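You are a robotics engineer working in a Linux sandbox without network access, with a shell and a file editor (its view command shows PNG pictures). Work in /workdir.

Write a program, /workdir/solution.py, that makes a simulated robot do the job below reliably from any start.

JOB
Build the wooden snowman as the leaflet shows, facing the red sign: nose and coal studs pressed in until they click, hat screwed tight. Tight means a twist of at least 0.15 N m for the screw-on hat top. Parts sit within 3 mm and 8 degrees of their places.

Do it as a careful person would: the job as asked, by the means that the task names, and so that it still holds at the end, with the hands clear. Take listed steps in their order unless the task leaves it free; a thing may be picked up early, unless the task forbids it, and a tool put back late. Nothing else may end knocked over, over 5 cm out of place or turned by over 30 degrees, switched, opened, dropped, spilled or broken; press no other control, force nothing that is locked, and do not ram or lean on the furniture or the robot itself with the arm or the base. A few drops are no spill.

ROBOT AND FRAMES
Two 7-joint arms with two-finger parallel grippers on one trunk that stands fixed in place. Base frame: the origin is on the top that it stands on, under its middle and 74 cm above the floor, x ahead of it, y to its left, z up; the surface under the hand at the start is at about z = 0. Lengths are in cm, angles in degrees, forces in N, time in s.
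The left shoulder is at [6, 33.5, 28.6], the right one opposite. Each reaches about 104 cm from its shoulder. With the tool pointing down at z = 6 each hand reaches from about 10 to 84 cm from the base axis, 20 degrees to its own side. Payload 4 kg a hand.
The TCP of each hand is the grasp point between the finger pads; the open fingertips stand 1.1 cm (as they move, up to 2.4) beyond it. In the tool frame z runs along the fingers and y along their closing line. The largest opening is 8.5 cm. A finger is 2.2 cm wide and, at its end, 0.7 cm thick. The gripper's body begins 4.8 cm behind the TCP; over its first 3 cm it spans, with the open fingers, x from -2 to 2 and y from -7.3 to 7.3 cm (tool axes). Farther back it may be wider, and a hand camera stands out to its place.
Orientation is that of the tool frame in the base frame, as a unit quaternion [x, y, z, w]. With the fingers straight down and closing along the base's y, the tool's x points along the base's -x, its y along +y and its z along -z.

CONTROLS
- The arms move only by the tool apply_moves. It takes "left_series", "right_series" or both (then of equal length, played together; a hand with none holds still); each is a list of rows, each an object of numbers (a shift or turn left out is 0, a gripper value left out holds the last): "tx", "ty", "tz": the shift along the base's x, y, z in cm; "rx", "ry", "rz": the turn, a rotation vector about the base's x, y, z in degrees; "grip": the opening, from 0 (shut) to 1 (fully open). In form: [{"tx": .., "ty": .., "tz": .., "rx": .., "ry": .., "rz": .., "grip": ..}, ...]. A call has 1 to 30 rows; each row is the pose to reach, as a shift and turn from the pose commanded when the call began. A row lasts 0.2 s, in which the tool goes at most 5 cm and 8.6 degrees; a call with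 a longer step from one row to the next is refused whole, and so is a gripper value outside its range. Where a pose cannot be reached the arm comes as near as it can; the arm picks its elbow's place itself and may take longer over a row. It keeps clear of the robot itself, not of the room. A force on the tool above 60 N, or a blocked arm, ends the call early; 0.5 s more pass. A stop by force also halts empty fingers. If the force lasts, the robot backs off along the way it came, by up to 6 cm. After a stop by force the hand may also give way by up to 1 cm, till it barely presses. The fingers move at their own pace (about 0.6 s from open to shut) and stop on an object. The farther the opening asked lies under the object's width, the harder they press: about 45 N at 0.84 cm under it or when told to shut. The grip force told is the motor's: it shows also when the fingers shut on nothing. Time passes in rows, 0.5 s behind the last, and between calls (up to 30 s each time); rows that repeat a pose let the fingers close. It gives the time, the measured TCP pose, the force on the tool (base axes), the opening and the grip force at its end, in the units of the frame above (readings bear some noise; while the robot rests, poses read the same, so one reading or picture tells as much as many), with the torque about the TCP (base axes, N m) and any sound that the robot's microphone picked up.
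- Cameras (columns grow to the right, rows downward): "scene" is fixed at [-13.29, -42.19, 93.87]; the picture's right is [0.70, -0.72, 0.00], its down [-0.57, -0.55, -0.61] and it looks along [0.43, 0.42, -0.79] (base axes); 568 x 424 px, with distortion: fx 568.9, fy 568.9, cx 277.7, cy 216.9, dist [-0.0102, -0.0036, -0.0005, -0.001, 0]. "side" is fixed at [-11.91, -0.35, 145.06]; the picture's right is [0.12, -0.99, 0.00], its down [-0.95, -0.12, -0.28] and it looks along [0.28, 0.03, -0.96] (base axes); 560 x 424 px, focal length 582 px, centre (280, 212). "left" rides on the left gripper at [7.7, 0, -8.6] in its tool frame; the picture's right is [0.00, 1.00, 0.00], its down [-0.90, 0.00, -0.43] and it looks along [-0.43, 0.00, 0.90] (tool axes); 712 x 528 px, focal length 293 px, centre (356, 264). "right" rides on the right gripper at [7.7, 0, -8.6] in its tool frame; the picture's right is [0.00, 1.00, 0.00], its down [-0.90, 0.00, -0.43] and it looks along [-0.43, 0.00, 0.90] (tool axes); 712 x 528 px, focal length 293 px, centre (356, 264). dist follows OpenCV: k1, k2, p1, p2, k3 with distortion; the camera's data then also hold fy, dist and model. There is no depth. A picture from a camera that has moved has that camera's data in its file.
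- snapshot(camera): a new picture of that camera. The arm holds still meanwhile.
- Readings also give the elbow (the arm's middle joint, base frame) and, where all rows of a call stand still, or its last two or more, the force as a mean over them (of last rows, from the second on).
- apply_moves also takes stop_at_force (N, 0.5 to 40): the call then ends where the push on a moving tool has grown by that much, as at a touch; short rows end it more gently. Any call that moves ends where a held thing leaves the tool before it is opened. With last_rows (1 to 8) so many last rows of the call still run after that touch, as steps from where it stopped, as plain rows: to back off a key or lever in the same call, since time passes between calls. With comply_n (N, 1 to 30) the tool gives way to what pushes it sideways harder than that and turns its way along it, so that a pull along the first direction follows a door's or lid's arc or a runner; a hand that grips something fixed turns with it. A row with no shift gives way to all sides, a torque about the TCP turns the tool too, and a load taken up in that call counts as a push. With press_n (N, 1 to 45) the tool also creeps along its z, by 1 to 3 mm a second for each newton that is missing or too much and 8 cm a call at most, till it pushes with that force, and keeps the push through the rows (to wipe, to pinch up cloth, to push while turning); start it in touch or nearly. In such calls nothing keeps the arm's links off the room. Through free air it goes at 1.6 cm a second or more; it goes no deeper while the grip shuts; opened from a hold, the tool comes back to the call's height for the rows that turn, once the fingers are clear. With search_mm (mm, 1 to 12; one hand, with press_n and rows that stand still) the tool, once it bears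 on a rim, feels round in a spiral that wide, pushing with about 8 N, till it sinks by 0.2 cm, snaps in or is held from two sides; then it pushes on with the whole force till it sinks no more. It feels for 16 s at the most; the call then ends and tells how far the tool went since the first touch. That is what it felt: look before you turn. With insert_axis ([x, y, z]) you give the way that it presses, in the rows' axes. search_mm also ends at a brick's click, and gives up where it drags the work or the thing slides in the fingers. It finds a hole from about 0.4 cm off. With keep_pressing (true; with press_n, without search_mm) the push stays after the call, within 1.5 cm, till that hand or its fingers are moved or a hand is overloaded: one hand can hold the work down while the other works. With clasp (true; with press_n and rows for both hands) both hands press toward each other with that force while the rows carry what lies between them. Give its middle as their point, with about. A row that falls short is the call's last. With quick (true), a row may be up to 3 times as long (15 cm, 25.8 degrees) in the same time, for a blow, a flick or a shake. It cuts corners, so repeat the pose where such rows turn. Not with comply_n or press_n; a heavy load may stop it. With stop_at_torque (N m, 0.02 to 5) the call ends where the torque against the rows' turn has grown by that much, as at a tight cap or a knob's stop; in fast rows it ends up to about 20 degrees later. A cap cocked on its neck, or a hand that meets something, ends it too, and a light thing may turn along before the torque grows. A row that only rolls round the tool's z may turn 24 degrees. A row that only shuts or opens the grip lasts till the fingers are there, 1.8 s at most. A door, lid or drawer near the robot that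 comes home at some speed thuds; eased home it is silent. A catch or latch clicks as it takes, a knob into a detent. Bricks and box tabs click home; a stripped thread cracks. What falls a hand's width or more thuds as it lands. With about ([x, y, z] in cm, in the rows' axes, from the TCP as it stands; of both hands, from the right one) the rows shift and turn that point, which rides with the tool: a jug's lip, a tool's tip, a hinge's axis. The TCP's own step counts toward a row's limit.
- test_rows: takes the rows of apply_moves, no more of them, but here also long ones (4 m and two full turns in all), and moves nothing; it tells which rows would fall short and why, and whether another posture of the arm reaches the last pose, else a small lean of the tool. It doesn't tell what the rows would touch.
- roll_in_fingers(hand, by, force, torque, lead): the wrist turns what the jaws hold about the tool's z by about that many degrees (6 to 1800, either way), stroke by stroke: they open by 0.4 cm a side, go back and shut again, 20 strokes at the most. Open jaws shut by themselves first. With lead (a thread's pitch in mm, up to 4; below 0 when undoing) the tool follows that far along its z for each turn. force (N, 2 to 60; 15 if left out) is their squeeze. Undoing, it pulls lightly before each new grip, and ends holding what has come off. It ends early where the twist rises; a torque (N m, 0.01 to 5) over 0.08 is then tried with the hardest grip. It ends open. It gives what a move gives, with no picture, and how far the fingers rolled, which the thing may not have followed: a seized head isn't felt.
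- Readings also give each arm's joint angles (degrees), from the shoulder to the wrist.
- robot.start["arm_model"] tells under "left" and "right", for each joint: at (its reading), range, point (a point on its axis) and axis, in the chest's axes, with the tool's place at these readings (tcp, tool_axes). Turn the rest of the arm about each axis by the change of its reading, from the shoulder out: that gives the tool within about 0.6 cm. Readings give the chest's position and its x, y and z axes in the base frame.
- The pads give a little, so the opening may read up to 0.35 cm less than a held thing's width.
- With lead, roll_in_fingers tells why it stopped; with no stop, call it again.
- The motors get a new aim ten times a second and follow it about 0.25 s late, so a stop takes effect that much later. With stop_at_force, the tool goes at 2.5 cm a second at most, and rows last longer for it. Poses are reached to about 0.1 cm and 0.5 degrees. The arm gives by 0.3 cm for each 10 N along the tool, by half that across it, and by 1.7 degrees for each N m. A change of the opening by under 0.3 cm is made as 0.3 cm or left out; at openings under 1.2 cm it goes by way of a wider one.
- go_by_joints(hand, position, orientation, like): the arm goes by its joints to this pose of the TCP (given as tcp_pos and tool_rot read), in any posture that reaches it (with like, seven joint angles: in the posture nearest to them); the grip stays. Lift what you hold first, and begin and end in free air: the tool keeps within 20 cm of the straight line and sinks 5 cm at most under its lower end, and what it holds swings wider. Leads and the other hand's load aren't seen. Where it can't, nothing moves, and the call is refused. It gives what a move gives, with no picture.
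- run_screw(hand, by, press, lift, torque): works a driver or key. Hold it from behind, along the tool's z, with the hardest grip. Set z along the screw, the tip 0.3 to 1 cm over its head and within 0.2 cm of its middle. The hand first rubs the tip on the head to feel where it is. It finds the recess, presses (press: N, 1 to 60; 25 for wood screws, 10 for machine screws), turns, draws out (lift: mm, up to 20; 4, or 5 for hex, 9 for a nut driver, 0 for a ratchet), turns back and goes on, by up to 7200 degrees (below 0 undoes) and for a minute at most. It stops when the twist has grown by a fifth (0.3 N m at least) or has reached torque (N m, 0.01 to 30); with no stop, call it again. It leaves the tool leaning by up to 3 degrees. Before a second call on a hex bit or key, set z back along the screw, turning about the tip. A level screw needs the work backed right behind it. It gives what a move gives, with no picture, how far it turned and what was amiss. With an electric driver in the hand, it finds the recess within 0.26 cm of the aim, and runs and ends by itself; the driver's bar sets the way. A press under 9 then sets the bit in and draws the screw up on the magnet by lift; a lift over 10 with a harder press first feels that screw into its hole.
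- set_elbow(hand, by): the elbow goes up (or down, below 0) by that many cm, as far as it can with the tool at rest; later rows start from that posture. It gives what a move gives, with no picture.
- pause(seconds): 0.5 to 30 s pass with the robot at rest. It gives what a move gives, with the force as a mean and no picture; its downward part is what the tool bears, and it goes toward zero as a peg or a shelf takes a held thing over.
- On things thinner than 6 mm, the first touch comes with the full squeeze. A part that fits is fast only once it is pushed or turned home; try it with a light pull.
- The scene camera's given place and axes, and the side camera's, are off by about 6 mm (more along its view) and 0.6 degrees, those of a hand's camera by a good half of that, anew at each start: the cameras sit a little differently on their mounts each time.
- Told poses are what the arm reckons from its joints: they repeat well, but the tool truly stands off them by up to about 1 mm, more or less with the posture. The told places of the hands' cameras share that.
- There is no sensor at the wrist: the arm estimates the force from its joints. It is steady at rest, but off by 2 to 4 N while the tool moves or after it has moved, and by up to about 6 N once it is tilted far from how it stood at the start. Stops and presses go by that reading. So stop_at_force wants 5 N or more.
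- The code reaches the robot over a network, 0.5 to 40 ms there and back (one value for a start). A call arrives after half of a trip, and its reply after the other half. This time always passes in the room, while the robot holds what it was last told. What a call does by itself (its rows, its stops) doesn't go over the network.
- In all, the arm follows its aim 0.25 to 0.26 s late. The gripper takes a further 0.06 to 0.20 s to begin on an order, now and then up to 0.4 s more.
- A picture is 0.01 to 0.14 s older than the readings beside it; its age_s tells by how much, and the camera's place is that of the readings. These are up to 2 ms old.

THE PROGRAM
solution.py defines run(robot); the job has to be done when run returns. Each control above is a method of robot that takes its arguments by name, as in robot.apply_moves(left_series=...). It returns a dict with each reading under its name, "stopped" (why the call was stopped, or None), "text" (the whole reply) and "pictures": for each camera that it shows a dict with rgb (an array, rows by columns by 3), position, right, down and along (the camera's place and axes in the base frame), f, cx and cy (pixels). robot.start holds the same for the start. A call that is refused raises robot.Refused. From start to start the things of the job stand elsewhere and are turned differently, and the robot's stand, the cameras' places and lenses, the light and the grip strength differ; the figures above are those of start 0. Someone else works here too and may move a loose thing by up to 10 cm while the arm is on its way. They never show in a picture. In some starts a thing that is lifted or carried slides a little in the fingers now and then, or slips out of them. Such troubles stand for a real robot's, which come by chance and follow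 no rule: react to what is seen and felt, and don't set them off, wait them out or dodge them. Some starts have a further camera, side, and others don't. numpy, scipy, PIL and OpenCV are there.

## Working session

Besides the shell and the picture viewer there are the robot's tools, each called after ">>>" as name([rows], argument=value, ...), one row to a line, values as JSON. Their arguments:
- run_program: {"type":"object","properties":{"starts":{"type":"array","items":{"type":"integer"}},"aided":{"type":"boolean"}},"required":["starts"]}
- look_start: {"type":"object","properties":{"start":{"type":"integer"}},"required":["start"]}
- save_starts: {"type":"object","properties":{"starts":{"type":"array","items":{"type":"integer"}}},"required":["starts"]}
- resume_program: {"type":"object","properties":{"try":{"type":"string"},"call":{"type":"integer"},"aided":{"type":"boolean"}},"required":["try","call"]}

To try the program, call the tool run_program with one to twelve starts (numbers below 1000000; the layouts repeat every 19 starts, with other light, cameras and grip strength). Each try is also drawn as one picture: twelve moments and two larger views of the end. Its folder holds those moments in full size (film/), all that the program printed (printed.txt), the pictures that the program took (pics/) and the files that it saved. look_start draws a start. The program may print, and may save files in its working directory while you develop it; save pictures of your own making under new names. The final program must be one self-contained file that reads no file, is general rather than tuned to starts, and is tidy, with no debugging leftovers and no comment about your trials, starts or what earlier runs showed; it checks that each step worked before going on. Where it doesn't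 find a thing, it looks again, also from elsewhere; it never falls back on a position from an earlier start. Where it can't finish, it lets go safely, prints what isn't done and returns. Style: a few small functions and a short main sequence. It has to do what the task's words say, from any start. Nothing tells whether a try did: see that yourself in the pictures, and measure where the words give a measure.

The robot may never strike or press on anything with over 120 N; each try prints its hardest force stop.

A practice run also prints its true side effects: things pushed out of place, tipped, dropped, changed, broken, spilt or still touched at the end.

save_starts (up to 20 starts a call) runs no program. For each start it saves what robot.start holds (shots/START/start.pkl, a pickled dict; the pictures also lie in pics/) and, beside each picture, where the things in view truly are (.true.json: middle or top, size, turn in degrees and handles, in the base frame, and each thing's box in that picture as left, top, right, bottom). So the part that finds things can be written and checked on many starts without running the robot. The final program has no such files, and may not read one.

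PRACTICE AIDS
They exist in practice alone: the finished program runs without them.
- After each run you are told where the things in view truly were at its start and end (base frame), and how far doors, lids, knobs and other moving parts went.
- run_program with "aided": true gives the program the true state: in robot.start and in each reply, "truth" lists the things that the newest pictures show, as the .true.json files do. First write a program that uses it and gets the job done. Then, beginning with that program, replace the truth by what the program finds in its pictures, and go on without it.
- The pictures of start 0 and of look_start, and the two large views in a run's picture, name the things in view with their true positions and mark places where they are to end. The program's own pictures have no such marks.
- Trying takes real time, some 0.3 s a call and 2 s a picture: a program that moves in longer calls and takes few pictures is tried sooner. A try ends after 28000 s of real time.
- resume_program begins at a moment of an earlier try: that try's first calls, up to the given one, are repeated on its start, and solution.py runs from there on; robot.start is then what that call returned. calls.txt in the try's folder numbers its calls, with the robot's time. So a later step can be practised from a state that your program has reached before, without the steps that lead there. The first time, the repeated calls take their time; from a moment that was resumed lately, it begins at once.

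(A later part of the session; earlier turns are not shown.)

```bash
cd /workdir; wc -l src/*; cat dev/build.sh; cat src/a_geom.py src/b_robot.py src/c_kit.py
```

```text
   85 src/a_geom.py
  146 src/b_robot.py
  117 src/c_kit.py
   96 src/d_arm.py
   61 src/e_cell.py
  222 src/f_1look.py
  161 src/f_2find.py
  228 src/f_3eyes.py
  281 src/g_plan.py
  474 src/h_job.py
 1871 total
#!/bin/bash
# build.sh dev|final
cd /workdir
python - "$1" <<'PY'
import glob,sys
s='\n\n'.join(open(f).read().strip('\n')+'\n' for f in sorted(glob.glob('src/[a-z]_*.py')))
if sys.argv[1]=='dev': s+=open('dev/log.py').read()
else: s=''.join(l for l in s.splitlines(True) if '# DEBUG' not in l)
compile(s,'solution.py','exec'); open('solution.py','w').write(s); print(len(s.splitlines()),'lines')
PY
"""Builds the wooden snowman of the leaflet, one part at a time, by the two hand cameras.

Lengths are in cm and angles in degrees; a pose is a 4 x 4 matrix in the base frame.
Every part has its own z along its axis, and the stand and the balls face along their x.
"""
import copy
import itertools
from collections import Counter, namedtuple
from functools import partial

import cv2
import numpy as np
from numpy.linalg import inv, norm
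from scipy.spatial.transform import Rotation


class Trouble(Exception):
    """A step did not go as it should."""


# ---------------------------------------------------------------- poses

X, Y, Z = np.eye(3)
SAME = np.eye(4)


def unit(v):
    return np.asarray(v, float) / (norm(v, axis=-1, keepdims=True) + 1e-12)


def pose_of(place, axes):
    pose = np.zeros(np.broadcast_shapes(np.shape(place)[:-1], np.shape(axes)[:-2]) + (4, 4))
    pose[..., :3, :3], pose[..., :3, 3], pose[..., 3, 3] = axes, place, 1
    return pose


def shift(*v):
    return pose_of(v[0] if len(v) == 1 else v, np.eye(3))


def turn(axis, degrees):
    vector = np.multiply.outer(np.asarray(degrees, float), axis)
    axes = Rotation.from_rotvec(vector.reshape(-1, 3), degrees=True).as_matrix()
    return pose_of(np.zeros(3), axes.reshape(vector.shape + (3,)))


def apply(pose, points):
    return np.asarray(points) @ pose[:3, :3].T + pose[:3, 3]


def carried(poses, points):
    return points @ poses[:, :3, :3].swapaxes(1, 2) + poses[:, None, :3, 3]


def rotation_vector(pose):
    return Rotation.from_matrix(pose[..., :3, :3]).as_rotvec(degrees=True)


def heading(v):
    return np.degrees(np.arctan2(v[1], v[0]))


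def angle(a, b):
    return np.degrees(np.arccos(np.clip(unit(a) @ unit(b), -1, 1)))


def differ(a, b, cm, degrees):
    return norm(a[:3, 3] - b[:3, 3]) > cm or norm(rotation_vector(a @ inv(b))) > degrees


def lean(yaw, tilt):
    """The tool pointing down, then tilted; a positive tilt lowers its camera."""
    return turn(Z, yaw) @ turn(Y, 180 - np.asarray(tilt))


def chain(a, b, radius, gap=None):
    """Spheres (x, y, z, radius) along a line."""
    count = int(norm(np.subtract(b, a)) / (gap or radius)) + 2
    return np.c_[np.linspace(a, b, count), np.full(count, radius)]


def placed(pose, spheres):
    return np.c_[apply(pose, spheres[:, :3]), spheres[:, 3]]


# ---------------------------------------------------------------- the robot's build

SIDE = dict(left=1, right=-1)
UPPER_ARM, FOREARM, HAND = 42.1, 31.4, 31.0
JOINT_LIMITS = np.array([125, 100, 175, 145, 175, 117, 175])
JOINT_EFFORT = np.array([1.5, 1.5, 1, 1, 1.2, 1.5, 0.5])
OPEN, PAD = 8.5, 1.1
CAMERA, SIGHTS = np.array([7.685, 0, -8.607]), unit([[-0.2, 0, 1], [-0.62, 0, 1]])
TRUNK = np.vstack(
    [[[0, 0, 1.5, 5.6], [0, 0, 6, 4.8]], chain([-0.5, 0, 10], [-18, 0, 83], 2.3)]
    + [chain([-11, y, 9.4], [6.3, y, 9.4], 1.2) for y in (-1.6, 0, 1.6)]
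    + [chain([6, y, 0], [6, y, 28.6], 5.1, 3) for y in (-33, 33)])
HAND_BODY = np.array([[0, 0, -1, 3.7], [0, 3.5, -6, 4], [0, -3.5, -6, 4], [6, 0, -12, 5]], float)


def shoulder(hand):
    return np.array([6, 33 * SIDE[hand], 28.6])


def fingertip(width):
    """How far the fingertips stand beyond the TCP at this opening."""
    return np.sqrt(5.715 ** 2 - (width / 2 - 0.49) ** 2) - 3.25


def hand_boxes(width):
    """Rounded boxes (middle, half size, radius) in the tool frame, the four of the fingertips first."""
    tip, half = fingertip(width), width / 2
    out = max(6.2, half + 3.1)
    link = (half + 3.1 + out) / 4
    finger = [(0, half + .38, tip - 1.9, PAD, .38, 1.9, 0), (0, half + 1.05, tip - 2.2, 1, .35, 1.6, 0),
              (0, half + 1.7, tip - 4.35, 1.7, 1.4, .95, 0),
              (0, link + half / 2 + .15, tip - 5.9, 2, link - half / 2 - .15, .9, 0)]
    body = [(0, 0, -7.2, 2, out, 2.4, 0), (0, 0, -18, 0, 0, 7, 3.9), (8.1, 0, -9.6, .6, .4, .6, 1.1),
            (5.4, 0, -11, 1.5, 0, .4, .5), (5.8, 0, -14.6, 1.2, 3.5, .5, 1.2),
            (-4.2, 0, -9.85, 1.1, 1.6, 1.85, 0), (0, 0, -HAND, 0, 0, 0, 6)]
    return np.array([(x, side * y, *rest) for x, y, *rest in finger for side in (1, -1)] + body, float)


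def hand_gaps(tools, width, spheres):
    """For each tool pose and box: the room to the spheres, and the height over the table."""
    boxes, axes, place = hand_boxes(width), tools[:, :3, :3], tools[:, :3, 3]
    height = axes[:, 2] @ boxes[:, :3].T + place[:, 2:] - abs(axes[:, 2]) @ boxes[:, 3:6].T - boxes[:, 6]
    local = (spheres[:, :3] - place[:, None]) @ axes
    near = (abs(local - [2, 0, -17]) - spheres[:, 3:] < [11.5, 10.5, 23]).all(-1)
    tool, sphere = np.nonzero(near)
    outside = np.maximum(abs(local[near][:, None] - boxes[:, :3]) - boxes[:, 3:6], 0)
    room = np.full(height.shape, 3.0)
    np.minimum.at(room, tool, norm(outside, axis=-1) - spheres[sphere, 3:] - boxes[:, 6])
    return room, height


def link_gap(a, b, spheres):
    """The room between each line from a to b and the spheres."""
    line, offset = (b - a)[..., None, :], spheres[:, :3] - a[..., None, :]
    along = np.clip((offset * line).sum(-1) / (line * line).sum(-1), 0, 1)
    return (norm(offset - along[..., None] * line, axis=-1) - spheres[:, 3]).min(-1)


def arm_gap(hand, tools, elbow, wrist, spheres):
    """The room that the upper arm and the forearm have, also from the hand."""
    top = np.broadcast_to(shoulder(hand), elbow.shape)
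    spheres = spheres[(spheres[:, 2] + spheres[:, 3] > 9) & (norm(spheres[:, :2] - shoulder(hand)[:2], axis=1) > 1)]
    spheres = spheres[np.unique(spheres[:, :3] // 2, axis=0, return_index=True)[1]]
    gaps = [link_gap(top, elbow, spheres) - 6.5, link_gap(elbow, wrist, spheres) - 6, elbow[..., 2] - 12]
    for x, z, radius in ((0, -3, 6), (5, -12, 6)):
        offset = tools[..., :3, :] @ [x, 0, z, 1] - top
        along = np.clip((offset * (elbow - top)).sum(-1, keepdims=True) / UPPER_ARM ** 2, 0, 1)
        gaps.append(norm(offset - along * (elbow - top), axis=-1) - radius - 5)
    return np.min(gaps, axis=0)


def euler_zyz(axes, flip):
    sign = np.where(flip, -1.0, 1.0)
    return np.degrees(np.stack([np.arctan2(sign * axes[..., 1, 2], sign * axes[..., 0, 2]),
                                sign * np.arccos(np.clip(axes[..., 2, 2], -1, 1)),
                                np.arctan2(sign * axes[..., 2, 1], -sign * axes[..., 2, 0])], -1))


def joint_signs(hand):
    return np.array([-1, 0, 1, 0, 1, 0, 1]) * SIDE[hand] + [0, 1, 0, 1, 0, 1, 0]


def posture(hand, tools, swivel, flip):
    """Joint angles, elbow and wrist for tool poses, the elbow swung that far from its highest place."""
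    axes = tools[..., :3, :3]
    wrist = tools[..., :3, 3] - HAND * axes[..., 2]
    reach = norm(wrist - shoulder(hand), axis=-1, keepdims=True)
    out = (wrist - shoulder(hand)) / reach
    cosine = np.clip((UPPER_ARM ** 2 + reach ** 2 - FOREARM ** 2) / (2 * UPPER_ARM * reach), -1, .9999)
    up, swivel = unit(Z - out[..., 2:] * out), np.radians(swivel)
    upper = cosine * out + np.sqrt(1 - cosine ** 2) * (np.cos(swivel) * up + np.sin(swivel) * np.cross(out, up))
    elbow = shoulder(hand) + UPPER_ARM * upper
    fore = unit(wrist - elbow)
    hinge = unit(np.cross(upper, fore))
    first = np.stack([np.cross(hinge, upper), hinge, upper], -1)
    second = np.stack([np.cross(hinge, fore), hinge, fore], -2)
    bend = np.degrees(np.arccos(np.clip((upper * fore).sum(-1, keepdims=True), -1, 1)))
    joints = [euler_zyz(first, first[..., 2, 0] > 0), bend, euler_zyz(second @ axes * [-1, -1, 1], flip)]
    return np.concatenate(joints, -1) * joint_signs(hand), elbow, wrist


def forward(hand, joints):
    """Tool pose, elbow and wrist at these joint angles."""
    q = np.moveaxis(joints * joint_signs(hand), -1, 0)
    elbow = shift(shoulder(hand)) @ turn(Z, q[0]) @ turn(Y, q[1]) @ turn(Z, q[2]) @ shift(0, 0, UPPER_ARM)
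    wrist = elbow @ turn(Y, q[3]) @ shift(0, 0, FOREARM)
    tool = wrist @ turn(Z, q[4]) @ turn(Y, q[5]) @ turn(Z, q[6] + 180) @ shift(0, 0, HAND)
    return tool, elbow[..., :3, 3], wrist[..., :3, 3]


def joint_margin(joints):
    """About how many degrees a posture is from a joint's end or a stretched elbow."""
    return np.minimum(((JOINT_LIMITS - abs(joints)) * [2, 1, 9, 2.5, 1, 1.5, 1]).min(-1), joints[..., 3] - 22)


def best_postures(hand, paths, spheres, near):
    """For each path of tool poses: its best posture's merit (below 0: none) and first joint angles."""
    merit, start = np.full(len(paths), -1.0), np.zeros((len(paths), 7))
    for swivel in (0, -15, 15, -30, 30, -45, 45, -60, 60):
        room = None
        for flip in (False, True):
            joints, elbow, wrist = posture(hand, paths, swivel, flip)
            margin = np.minimum(joint_margin(joints), 2 * (abs(joints[..., 5]) - 8)).min(1)
            margin = np.minimum(margin, 90 - abs(np.diff(joints[..., 4:], axis=1)).max((1, 2)))
            effort = 0.1 * abs(swivel) + 0.02 * abs(joints[:, 0] - near) @ JOINT_EFFORT
            if not ((margin > 5) & (1 - effort / 50 > merit)).any():
                continue
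            room = arm_gap(hand, paths, elbow, wrist, spheres).min(1) if room is None else room
            margin = np.minimum(margin, 6 * room)
            value = np.where(margin > 5, np.maximum(np.minimum(margin, 25) / 25 - effort / 50, 0.01), -1)
            better = value > merit
            merit[better], start[better] = value[better], joints[better, 0]
    return merit, start


def nearest_posture(hand, tool, near):
    """The joint angles for a tool pose that are most like the given ones; None if it is out of reach."""
    swivels = np.arange(-100, 101, 5.0)[:, None]
    tools = np.broadcast_to(tool, (len(swivels), 4, 4))
    joints = np.vstack([posture(hand, tools, swivels, flip)[0] for flip in (False, True)])
    twin = joints * [1, -1, 1, 1, 1, 1, 1] - np.sign(joints) * [180, 0, 180, 0, 0, 0, 0]
    joints = np.vstack([joints, twin])
    joints = joints[joint_margin(joints) > -5]
    return joints[np.argmin((joints - near) ** 2 @ JOINT_EFFORT)] if len(joints) else None


# ---------------------------------------------------------------- the kit

DISC, ROD, PLATE = 7.08, 18.6, 1.8
PITCH, TIGHT = 1.4, 0.22
BALLS = dict(big=(2.87, 5.4), middle=(2.48, 4.5), head=(2.08, 3.7))


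def ball_profile(radius, height):
    z = radius * np.sin(np.linspace(-1, 1, 17) * np.arcsin(height / 2 / radius))
    return np.c_[z + height / 2, np.sqrt(radius ** 2 - z ** 2)].ravel()


def socket(ball, yaw=0, up=0):
    """A place on a ball's skin, its z pointing out."""
    radius, height = BALLS[ball]
    return shift(0, 0, height / 2) @ turn(Z, yaw) @ turn(Y, 90 - up) @ shift(0, 0, radius)


# The convex pieces of each part: a colour, then height and radius in turn.
PROFILES = dict(
    stand=[('wood', 0, DISC, 1.6, DISC, PLATE, 6.9), ('steel', PLATE, .4, ROD - .15, .38, ROD, .25)],
    scarf=[('red', 0, 1.52, .2, 1.82, .45, 1.89, .7, 1.82, .9, 1.52)],
    brim=[('black', 0, 2.25, .4, 2.25), ('red', .4, 1.26, 1.1, 1.28)],
    hat=[('black', 0, 1.28, 2.4, 1.41)],
    stud=[('wood', 0, .3, 1, .3), ('black', 1, .7, 1.8, .7, 2, .5)],
    nose=[('wood', 0, .3, 1.1, .3), ('orange', 1.1, .62, 1.9, .62, 3.6, .1)],
    tree=[('brown', 0, .3, 2, .3), ('fir', 2, 1.58, 3.4, .8), ('fir', 3.4, 1.15, 4.9, .5), ('fir', 4.9, .8, 7.1, .02)],
    twig=[('brown', 0, .3, 3.9, .3), ('white', 3.9, .58, 4.4, .58), ('fir', 4.4, .55, 4.7, .7, 5.2, .76, 5.7, .7, 6.1, .2)],
    broom=[('wood', 0, .3, 5.3, .3), ('straw', 5.3, .35, 7, .72, 8.8, .87)],
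    **{name: [('white', *ball_profile(*size))] for name, size in BALLS.items()})

# Where a part can be gripped, and at what tilts of the tool from its axis, the better ones first.
Hold = namedtuple('Hold', 'height width depth tilts ledge', defaults=[0])
STEEP = (0, -20, 20, -35, 35, -50, 50, -65, 65)
FLAT = (-80, 80, -100, 100, -120, 120, -140, 140)
HOLDS = dict(
    stand=[Hold(16.5, .8, 1, STEEP[:5])],
    big=[Hold(2.7, 5.7, 1.3, (42, -57, 50, -65, 35, 60, 0) + FLAT)],
    middle=[Hold(2.25, 4.9, 1.3, (42, -57, 50, -65, 35, -48, 60, 0) + FLAT)],
    head=[Hold(1.85, 4.1, 1.2, STEEP + FLAT)],
    scarf=[Hold(.45, 3.75, .35, STEEP + FLAT + (180,))],
    brim=[Hold(.85, 2.55, .35, STEEP, ledge=.37), Hold(.2, 4.5, .5, STEEP + FLAT)],
    hat=[Hold(1.6, 2.8, 1, (0,)), Hold(1.2, 2.8, .8, STEEP[1:] + FLAT)],
    stud=[Hold(2.3, 1.4, .6, (-90, 90)), Hold(1.5, 1.4, .5, (-60, 60, -35, 35, -120, 120, -140, 140))],
    nose=[Hold(2.35, 1.25, .5, (-104, 104)), Hold(1.5, 1.25, .5, (-80, 80, -130, 130, -60, 60))],
    tree=[Hold(2.1, 3.1, .5, STEEP + FLAT[:4])],
    twig=[Hold(5.2, 1.4, .7, STEEP + FLAT[:4])],
    broom=[Hold(7.8, 1.65, .9, STEEP + FLAT[:4])])

# How far from upright the parts rest on the table, the better way first.
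RESTS = dict(stand=(0,), big=(0, 90), middle=(0, 90), head=(0, 90), scarf=(0,), brim=(0, 50), hat=(0, 90),
             stud=(90,), nose=(104,), tree=(0, 108), twig=(85,), broom=(86,))
# How far from upright they may come to lie when they have fallen.
FALLS = dict(scarf=(0, 60), brim=(0, 50, 140, 180), hat=(0, 90), stud=(90, 115, 180), nose=(104, 75, 0), tree=(0, 55, 108),
             twig=(0, 85), broom=(0, 86))

# The leaflet's steps in their order: what each part goes on, where, and how far it slides to get there.
Seat = namedtuple('Seat', 'base pose depth')
SEATS = {name: Seat('stand', shift(0, 0, z), ROD - z)
         for name, z in dict(big=PLATE, middle=7.2, scarf=11.7, head=12.6, brim=16.3, hat=17.4).items()}
ON_ROD, ON_BOARD = tuple(SEATS), ('twig', 'broom')
SEATS.update(
    stud1=Seat('big', socket('big') @ shift(0, 0, -1.03), 1.03),
    stud2=Seat('middle', socket('middle') @ shift(0, 0, -1.03), 1.03),
    nose=Seat('head', socket('head') @ shift(0, 0, -1.03), 1.03),
    broom=Seat('stand', shift(1.5, 5, .4), 1.4),
    tree=Seat('stand', shift(-.6, -5, .6), 1.2),
    twig1=Seat('middle', socket('middle', 90, 35) @ shift(0, 0, -1.4), 1.4),
    twig2=Seat('middle', socket('middle', -90, 35) @ shift(0, 0, -1.4), 1.4))
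PUSH_FITS = ('stud1', 'stud2', 'nose')
FASTENED = ('hat', *PUSH_FITS)


def kind(name):
    return name.rstrip('12')


def length(name):
    return PROFILES[kind(name)][-1][-2]


def ring(radius, z, count):
    around = np.linspace(0, 2 * np.pi, count, endpoint=False)
    return np.c_[radius * np.cos(around), radius * np.sin(around), np.full(count, z)]


def filling(profile):
    """Spheres that about fill a turned piece."""
    heights, radii = np.reshape(profile, (-1, 2)).T
    size = min(radii.max(), np.ptp(heights) / 2, .9)
    spheres = []
    for z in np.linspace(heights[0] + size, heights[-1] - size, int(np.ptp(heights) / size - .5)):
        radius = np.interp(z, heights, radii)
        spheres.append([0, 0, z, min(radius, 1.1 * size)])
        for r in np.arange(radius - size, .1, -1.4 * size):
            spheres += [[*point, 1.1 * size] for point in ring(r, z, int(5 * r / size) + 4)]
    return np.array(spheres)


def slab(pose, length, width, radius):
    reach = length / 2 - radius, width / 2 - radius
    rows = np.linspace(-reach[1], reach[1], int(width / radius / 1.5) + 1)
    return placed(pose, np.vstack([chain([-reach[0], y, 0], [reach[0], y, 0], 1.1 * radius, 1.5 * radius) for y in rows]))


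LEAFLET = turn(X, 63) @ shift(0, 14.85, 0)
BODIES = {name: np.vstack([filling(piece[1:]) for piece in pieces]) for name, pieces in PROFILES.items()}
BODIES.update({name: np.array([[0, 0, height / 2, radius]]) for name, (radius, height) in BALLS.items()})
BODIES.update(board=slab(shift(0, 0, .9), 21.2, 10.6, .9),
              leaflet=np.vstack([slab(LEAFLET @ shift(0, 0, -1.2), 43.5, 31, 1.5), chain([-16, 13, 5], [16, 13, 5], 6)]))


def lowest(name, pose):
    """The height of a part's lowest point."""
    heights, radii = np.concatenate([piece[1:] for piece in PROFILES.get(kind(name), [(0, 0, 0)])]).reshape(-1, 2).T
    return pose[..., 2, 3] + (heights * pose[..., 2, 2:3] - radii * norm(pose[..., :2, 2:3], axis=-2)).min(-1)
```

```bash
cd /workdir; cat src/d_arm.py src/e_cell.py src/f_1look.py
```

```text
# ---------------------------------------------------------------- one arm

class Arm:
    """Moves one arm from the pose that it reads, and raises Trouble where a move goes wrong."""

    def __init__(self, cell, hand):
        self.cell, self.robot, self.hand = cell, cell.robot, hand
        self.held_width = self.way_out = self.base = None
        self.course, self.attempts, self.leaning = [], 0, False
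        self.bias = self.local = SAME
        self.miss = np.zeros(3)
        self.note(self.robot.start)

    @property
    def pose(self):
        return self.bias @ self.reading @ self.local

    def note(self, reply):
        def get(reading):
            return np.array(reply[f'{self.hand}_{reading}'])
        self.reply = reply
        self.reading = pose_of(get('tcp_pos'), Rotation.from_quat(get('tool_rot')).as_matrix())
        self.joints, self.width = get('joint angles'), float(get('gripper_width'))

    def read(self, reply):
        """Notes the readings of both arms, and whether a hand has lost its load."""
        for arm in self.cell.arms:
            arm.note(reply)
        for arm in self.cell.arms:
            if arm.held_width is not None and arm.width < 0.6 * arm.held_width:
                arm.held_width = None
                raise Trouble('the part slipped out of the fingers')

    def rows(self, rows, **options):
        self.read(self.robot.apply_moves(**{f'{self.hand}_series': rows}, **options))

    def move(self, pose, speed=15, touch=None):
        """Goes straight to a pose, in cm a second. With touch (N) it tells whether it got there untouched.

        Rows count from the last order, so most of what the arm missed that by is not made up for again.
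        """
        change = np.r_[pose[:3, 3] - self.pose[:3, 3] + 0.7 * self.miss, rotation_vector(pose @ inv(self.pose))]
        count = min(int(max(norm(change[:3]) / (0.2 * speed), norm(change[3:]) / 6)) + 1, 29)
        keys = 'tx', 'ty', 'tz', 'rx', 'ry', 'rz'
        rows = [dict(zip(keys, (change * min(i / count, 1)).tolist())) for i in range(1, count + 2)]
        self.miss = np.zeros(3)
        self.rows(rows, **({'stop_at_force': touch} if touch else {}))
        if touch and self.reply['stopped']:
            return False
        self.check(pose)
        self.miss = np.clip(self.pose[:3, 3] - pose[:3, 3], -0.12, 0.12)
        return True

    def step(self, way, **options):
        return self.move(shift(way) @ self.pose, **options)

    def hop(self, pose, joints):
        """Goes to a pose by the joints, to keep the posture that was planned."""
        quaternion, self.miss = Rotation.from_matrix(pose[:3, :3]).as_quat(), np.zeros(3)
        try:
            self.read(self.robot.go_by_joints(hand=self.hand, position=pose[:3, 3].tolist(),
                                              orientation=quaternion.tolist(), like=joints.tolist()))
            self.check(pose)
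        except self.robot.Refused:
            self.move(pose)

    def check(self, pose):
        if self.reply['stopped']:
            raise Trouble(f'the {self.hand} arm was stopped: {self.reply["stopped"]}')
        if differ(self.pose, pose, 1.6, 5):
            raise Trouble(f'the {self.hand} arm fell short')

    def fingers(self, width):
        self.held_width = None
        if abs(min(width, OPEN) - self.width) > 0.25:
            self.rows([{'grip': min(width / OPEN, 1)}] * 2)

    def press(self, way, force, **options):
        self.rows([{}] * 3, press_n=force, insert_axis=unit(way).tolist(), **options)

    def lean_on(self, force):
        """Presses straight down, and keeps that up till ease is called."""
        self.leaning = True
        self.press(-Z, force, keep_pressing=True)

    def ease(self):
        if self.leaning:
            self.leaning = False
            self.rows([{'tz': 0.8}, {'tz': 1.6}, {'tz': 1.6}])

    def roll(self, degrees, torque):
        """Screws what lies between the fingers in, and tells whether the twist rose to that torque."""
        self.held_width = None
        self.read(self.robot.roll_in_fingers(hand=self.hand, by=degrees, force=15, torque=torque, lead=PITCH))
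        return 'torque asked' in (self.reply['stopped'] or '')

# ---------------------------------------------------------------- what is where

UNSEEN = np.vstack([slab(shift(30, 0, 7), 60, 120, 12), chain([66, -40, 14], [66, 60, 14], 14, 8)])


class Thing:
    """Something on the table (base None), in a hand or on another part."""

    def __init__(self, name, base, local):
        self.name, self.base, self.local = name, base, local

    @property
    def pose(self):
        return self.local if self.base is None else self.base.pose @ self.local

    def body(self):
        return placed(self.pose, BODIES[kind(self.name)])

    def offset(self):
        """Its pose against that which the leaflet asks for."""
        return inv(SEATS[self.name].pose) @ self.local

    def rides_on(self, other):
        return self.base is other or isinstance(self.base, Thing) and self.base.rides_on(other)


class Cell:
    """The arms, the things that have been found, and how far the job has got."""

    def __init__(self, robot):
        self.robot = robot
        self.arms = [Arm(self, hand) for hand in SIDE]
        self.things, self.ghosts, self.clutter, self.site = {}, {}, UNSEEN, None
        self.fastened, self.inspected, self.setbacks = set(), False, Counter()
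        self.chance, self.daring = np.random.default_rng(0), 0

    def other(self, arm):
        return self.arms[arm is self.arms[0]]

    def load(self, arm):
        return next((thing for thing in self.things.values() if thing.base is arm), None)

    def is_busy(self, arm):
        return arm.way_out is not None or self.load(arm) is not None

    def is_seated(self, name):
        return name in self.things and isinstance(self.things[name].base, Thing)

    def seat(self, name):
        return self.things[SEATS[name].base].pose @ SEATS[name].pose

    def obstacles(self, arm, skip=(), planning=False):
        """Spheres that an arm has to keep clear of. Plans count on the other arm being parked unless it is busy."""
        other = self.other(arm)
        postures = [other.joints, *other.course] if self.is_busy(other) or not planning else [parking(other)[1]]
        spheres = [thing.body() for name, thing in self.things.items() if name not in skip and not thing.rides_on(arm)]
        for tool, elbow, wrist in zip(*forward(other.hand, np.array(postures))):
            spheres += [chain(shoulder(other.hand), elbow, 6.5, 4), chain(elbow, wrist, 6, 4),
                        chain(wrist, apply(tool, [0, 0, -12]), 6, 4), placed(tool, HAND_BODY)]
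        return np.vstack([TRUNK, self.clutter, *self.ghosts.values(), *spheres])
# ---------------------------------------------------------------- how things look

Piece = namedtuple('Piece', 'colour points facing', defaults=[None])
Patch = namedtuple('Patch', 'far thing piece pixels', defaults=[None])
MOUNT = shift(CAMERA) @ turn(Y, -25.5) @ turn(Z, 90)
BEAD = np.vstack([ring(np.cos(up), np.sin(up), 8) for up in np.linspace(-1.3, 1.3, 5)])

# Each colour against the table's: mean and spread of log(red / green), log(blue / green) and log(green).
COLOURS = dict(
    table=((0, 0, -.05), (.04, .035, .28)),
    white=((.2, .09, .15), (.045, .06, .22)),
    grey=((.19, .11, -.5), (.05, .06, .2)),
    black=((.09, .06, -1.22), (.1, .08, .32)),
    red=((1.15, .15, -1), (.38, .07, .55)),
    orange=((.76, -.48, -.35), (.1, .18, .3)),
    wood=((.39, -.2, -.15), (.06, .07, .38)),
    brown=((.47, -.33, -1.1), (.12, .12, .28)),
    straw=((.37, -.53, -.4), (.07, .13, .3)),
    fir=((-.38, -.27, -.55), (.14, .07, .28)))
# No edge shows against the same colour, but wood on wood has one, and black on the fingers has none.
MERGES = dict(wood=(), black=('black', 'limb'))


def block(*sides):
    return np.array(np.meshgrid(*sides), float).reshape(3, -1).T


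def turned(colour, *profile):
    return Piece(colour, np.vstack([ring(r, z, int(20 + 5 * r)) for z, r in np.reshape(profile, (-1, 2))]))


def spot(pose, radius):
    return Piece('hole', apply(pose, ring(radius, 0, 16)), pose[:3, 2])


def shapes():
    """The convex pieces of each thing, with the marks that are on them."""
    shape = {name: [turned(*piece) for piece in pieces] for name, pieces in PROFILES.items()}
    shape['board'] = [Piece('wood', block((-10.5, 10.5), (-5.2, 5.2), (0, PLATE)))]
    shape['leaflet'] = [Piece('white', apply(LEAFLET, block((-21, 21), (-14.85, 14.85), 0)))]
    shape['stand'] += [Piece('red', block((4.16, 5.84), (-3.04, 3.04), PLATE), Z)]
    shape['stand'] += [spot(shift(*SEATS[name].pose[:2, 3], PLATE - .05), .33) for name in ('broom', 'tree')]
    for ball, (_, height) in BALLS.items():
        shape[ball] += [spot(socket(ball) @ shift(-.09 * Z), .33), spot(shift(height * Z), .47), spot(turn(Y, 180), .47)]
    shape['middle'] += [spot(socket('middle', yaw, 35) @ shift(-.09 * Z), .33) for yaw in (90, -90)]
    shape['head'] += [spot(socket('head', yaw, 24), .2) for yaw in (24, -24)]
    return shape


SHAPES = shapes()


def balanced(rgb, table):
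    """The picture in shares of the table's colour, and that colour; the old one where little table shows."""
    pixels = rgb[::4, ::4].reshape(-1, 3) + 1.0
    red, green, blue = pixels.T
    cloth = pixels[(abs(red / green - 0.8) < 0.11) & (abs(blue / green - 0.84) < 0.1) & (green > 70)]
    if len(cloth) > 1000:
        table = np.median(cloth[cloth[:, 1] >= np.median(cloth[:, 1])], axis=0)
    return cv2.GaussianBlur((rgb / table).astype(np.float32), (0, 0), 0.6), table


def likeness(image):
    """How surely each pixel has each colour. Shaded white and glossy black both look grey; a hole is a dark dip."""
    red, green, blue = np.moveaxis(np.log(image + 0.08), -1, 0)
    tones = red - green, blue - green, green
    odds = {name: (1 + sum(((tone - m) / s) ** 2 for tone, m, s in zip(tones, mean, spread)) / 6) ** -4.5
            / np.float32(np.prod(spread)) for name, (mean, spread) in COLOURS.items()}
    total = sum(odds.values()) + 0.05
    like = {name: odds[name] / total for name in odds}
    dip = cv2.morphologyEx(green, cv2.MORPH_BLACKHAT, np.ones((27, 27)))
    return dict(like, white=like['white'] + 0.7 * like['grey'], black=like['black'] + 0.7 * (like['grey'] + like['brown']),
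                steel=like['white'] + like['grey'] + like['black'], wood=like['wood'] + like['brown'] + like['straw'],
                orange=like['orange'] + like['brown'], hole=np.clip(2 * dip - 0.4, 0, 1))


def sample(image, pixels):
    """An image's values at places given as (column, row)."""
    flat = np.reshape(pixels, (-1, 2)).astype(np.float32)
    rows = np.resize(flat, (len(flat) // 512 + 1, 512, 2))
    values = cv2.remap(image, rows, None, cv2.INTER_LINEAR if image.dtype == np.float32 else cv2.INTER_NEAREST)
    return values.reshape(-1, *image.shape[2:])[:len(flat)].reshape(np.shape(pixels)[:-1] + image.shape[2:])


def sunk(cell, thing):
    """The height on a thing's axis up to which its rod or peg is hidden in other things."""
    if thing.name == 'stand':
        return max((SEATS[name].pose[2, 3] + length(name) for name, part in cell.things.items()
                    if part.base is thing and name in ON_ROD), default=0)
    if thing.base and thing.name not in ON_ROD and SEATS[thing.name].base in cell.things:
        offset = (inv(cell.seat(thing.name)) @ thing.pose)[:3, 3]
        return (SEATS[thing.name].depth - offset[2]) * (norm(offset[:2]) < 0.6)
    on_board = thing.base is None and kind(thing.name) in ON_BOARD and thing.pose[2, 2] > 0.9
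    return PLATE - thing.pose[2, 3] if on_board else 0


def layers_of(cell, thing, eye):
    """A thing's pieces where they are, with their distances; wide flat ones count as behind all else."""
    pose, floor, layers = thing.pose, sunk(cell, thing), []
    for colour, points, facing in SHAPES[kind(thing.name)]:
        if facing is not None:
            if unit(eye - apply(pose, points[0])) @ pose[:3, :3] @ facing > 0.35 and cell.eyes.roll_doubt(thing) < 15:
                layers.append(Patch(layers[0].far - 0.001, thing, Piece(colour, apply(pose, points), facing)))
            continue
        wide = np.ptp(points[:, 0]) > 12
        if wide or points[:, 2].max() > floor:
            points = apply(pose, points if wide else np.maximum(points, [-np.inf, -np.inf, floor]))
            layers.append(Patch(norm(points.mean(0) - eye) + 100 * wide, thing, Piece(colour, points)))
    return layers


class Picture:
    """What a hand's camera saw, and where the robot's limbs were then."""

    def __init__(self, cell, arm, lens):
        shot = cell.robot.snapshot(camera=arm.hand)['pictures'][arm.hand]
        self.arm, self.lens, self.joints = arm, lens, {each: each.joints for each in cell.arms}
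        self.tool = pose_of(shot['position'], np.transpose([shot['right'], shot['down'], shot['along']])) @ inv(MOUNT)
        self.focus, self.centre = shot['f'], np.array([shot['cx'], shot['cy']]) - 0.5
        self.image, lens.table = balanced(shot['rgb'], lens.table)
        self.like = likeness(self.image)
        arm.bias = shift(self.tool[:3, 3] - arm.reading[:3, 3])
        self.limbs = [sphere[:3] + sphere[3] * BEAD for sphere in TRUNK]
        for each in cell.arms:
            _, elbow, wrist = forward(each.hand, each.joints)
            self.limbs += [apply(each.pose, box[:3] + block(*[(-half, half) for half in box[3:6] + box[6]]))
                           for box in hand_boxes(each.width)[:9 if each is arm else None]]
            places = np.r_[np.linspace(shoulder(each.hand), elbow, 8), np.linspace(elbow, wrist, 6)]
            self.limbs += [place + 5.5 * BEAD for place in places]
        self.draw(cell)

    def project(self, points):
        """Pixels and depths."""
        local = apply(inv(self.camera), points)
        return local[..., :2] / np.maximum(local[..., 2:], 0.3) * self.focus + self.centre, local[..., 2]

    def within(self, pixels, depths):
        return (abs(pixels - self.centre) < self.centre - 4).all(-1) & (depths > 7)

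    def in_front(self, points):
        """A convex piece without what lies behind the camera."""
        depths = (points - self.eye) @ self.camera[:3, 2] - 1.5
        front = depths > 0
        shares = depths[front, None, None] / (depths[front, None, None] - depths[~front, None])
        return np.r_[points[front], (points[front, None] + shares * (points[~front] - points[front, None])).reshape(-1, 3)]

    def draw(self, cell):
        """Lists the known pieces from back to front, and works out which of them each pixel should show."""
        self.camera = self.tool @ self.arm.local @ self.lens.local
        self.eye = self.camera[:3, 3]
        layers = [Patch(norm(points.mean(0) - self.eye), None, Piece('limb', points)) for points in self.limbs]
        layers += [layer for thing in cell.things.values() for layer in layers_of(cell, thing, self.eye)]
        self.patches, self.shown = [Patch(np.inf, None, Piece('table', None))], np.zeros(self.image.shape[:2], np.int16)
        for layer in sorted(layers, key=lambda layer: -layer.far):
            piece = layer.piece._replace(points=self.in_front(layer.piece.points))
            pixels = self.project(piece.points)[0]
            if len(pixels) and (pixels.max(0) > 0).all() and (pixels.min(0) < 2 * self.centre).all():
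                outline = cv2.convexHull(np.clip(pixels, -9000, 9000).round().astype(np.int32))
                cv2.fillConvexPoly(self.shown, outline, len(self.patches))
                if layer.thing is None:
                    cv2.polylines(self.shown, [outline], True, len(self.patches), 5)
                self.patches.append(layer._replace(piece=piece, pixels=pixels))

    def explained(self, colour):
        """Which patches have that colour, or any colour."""
        return np.array([False] + [patch.piece.colour in (colour, 'limb') for patch in self.patches[1:]])

    def evidence(self, colour, points):
        """How much of a colour shows at these points, and whether that tells anything about something new there."""
        pixels, depths = self.project(points)
        far = np.array([0 if patch.thing and patch.thing.name == 'leaflet' else patch.far for patch in self.patches])
        far[self.explained(colour)] = 0
        plain = far[sample(self.shown, pixels)] > norm(points - self.eye, axis=-1)
        return sample(self.like[colour], pixels), plain & self.within(pixels, depths)

    def showing(self, thing, points):
        """The pixels of these points, and whether that thing (None: the table) should show there."""
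        pixels, depths = self.project(points)
        own = np.array([patch.thing is thing and patch.piece.colour != 'limb' for patch in self.patches])
        return pixels, own[sample(self.shown, pixels)] & self.within(pixels, depths)

    def colouring(self, thing):
        """Whether enough of a thing should show to judge it, and what shares of that have its colours and the table's."""
        area = whole = own = bare = 1e-9
        for index, patch in enumerate(self.patches):
            if patch.thing is thing and patch.piece.colour in COLOURS:
                there = self.shown == index
                area, whole = area + there.sum(), whole + cv2.contourArea(cv2.convexHull(patch.pixels.astype(np.float32)))
                own, bare = own + self.like[patch.piece.colour][there].sum(), bare + self.like['table'][there].sum()
        return area > 30 + 0.2 * whole and norm(thing.pose[:3, 3] - self.eye) > 9, own / area, bare / area

    def rim(self, index):
        """Points on a patch's outline that are in plain view, with their pixels and outward directions."""
        patch = self.patches[index]
        loop = cv2.convexHull(patch.pixels.astype(np.float32), returnPoints=False)[:, 0]
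        loop = np.r_[loop, loop[0]]
        sides = np.diff(patch.pixels[loop], axis=0)
        gone = np.r_[0, np.cumsum(norm(sides, axis=1))]
        at = np.linspace(0, gone[-1], int(np.clip(gone[-1] / 3, 10, 150)) + 2)[1:-1]
        points = np.transpose([np.interp(at, gone, column) for column in patch.piece.points[loop].T])
        out = unit(sides[np.clip(np.searchsorted(gone, at) - 1, 0, len(sides) - 1)] @ [[0, -1], [1, 0]])
        pixels, depths = self.project(points)
        inner, outer = sample(self.shown, pixels - 1.5 * out), sample(self.shown, pixels + 2.5 * out)
        merging = np.array([other.piece.colour in MERGES.get(patch.piece.colour, [patch.piece.colour])
                            for other in self.patches])
        clear = (inner == index) & (outer < index) & ~merging[outer] & self.within(pixels, depths)
        return points[clear], pixels[clear], out[clear]

    def edges(self, colour, pixels, out, reach):
        """How far out from each pixel that colour ends, within a reach, and how plain the edge is."""
        steps = np.arange(-reach.max() - 3, reach.max() + 3.1, 0.5)
        line = pixels[:, None] + steps[:, None] * out[:, None]
        image, like, steps = sample(self.image, line), sample(self.like[colour], line), steps[6:-6]
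        slope = norm(image[:, 7:-5] ** 2 - image[:, 5:-7] ** 2, axis=-1)
        contrast = norm(np.sqrt(image[:, 8:-4] + 0.05) - np.sqrt(image[:, 4:-8] + 0.05), axis=-1)
        ends = (like[:, :-12] + like[:, 2:-10] - like[:, 10:-2] - like[:, 12:]) / 2
        peak = np.pad((slope[:, 1:-1] >= slope[:, :-2]) & (slope[:, 1:-1] >= slope[:, 2:]), ((0, 0), (1, 1)))
        plain = peak * np.minimum(contrast / 0.2, 1) * np.clip(ends + 0.35, 0, 1)
        best = np.argmax(plain * np.exp(-(steps / reach[:, None]) ** 2) * (1 + contrast), axis=1)
        before, top, after = (slope[np.arange(len(best)), np.clip(best + i, 0, len(steps) - 1)] for i in (-1, 0, 1))
        nudge = np.clip((after - before) / (4 * top - 2 * before - 2 * after + 1e-6), -1, 1)
        return steps[best] + 0.5 * nudge, plain[np.arange(len(best)), best]
```

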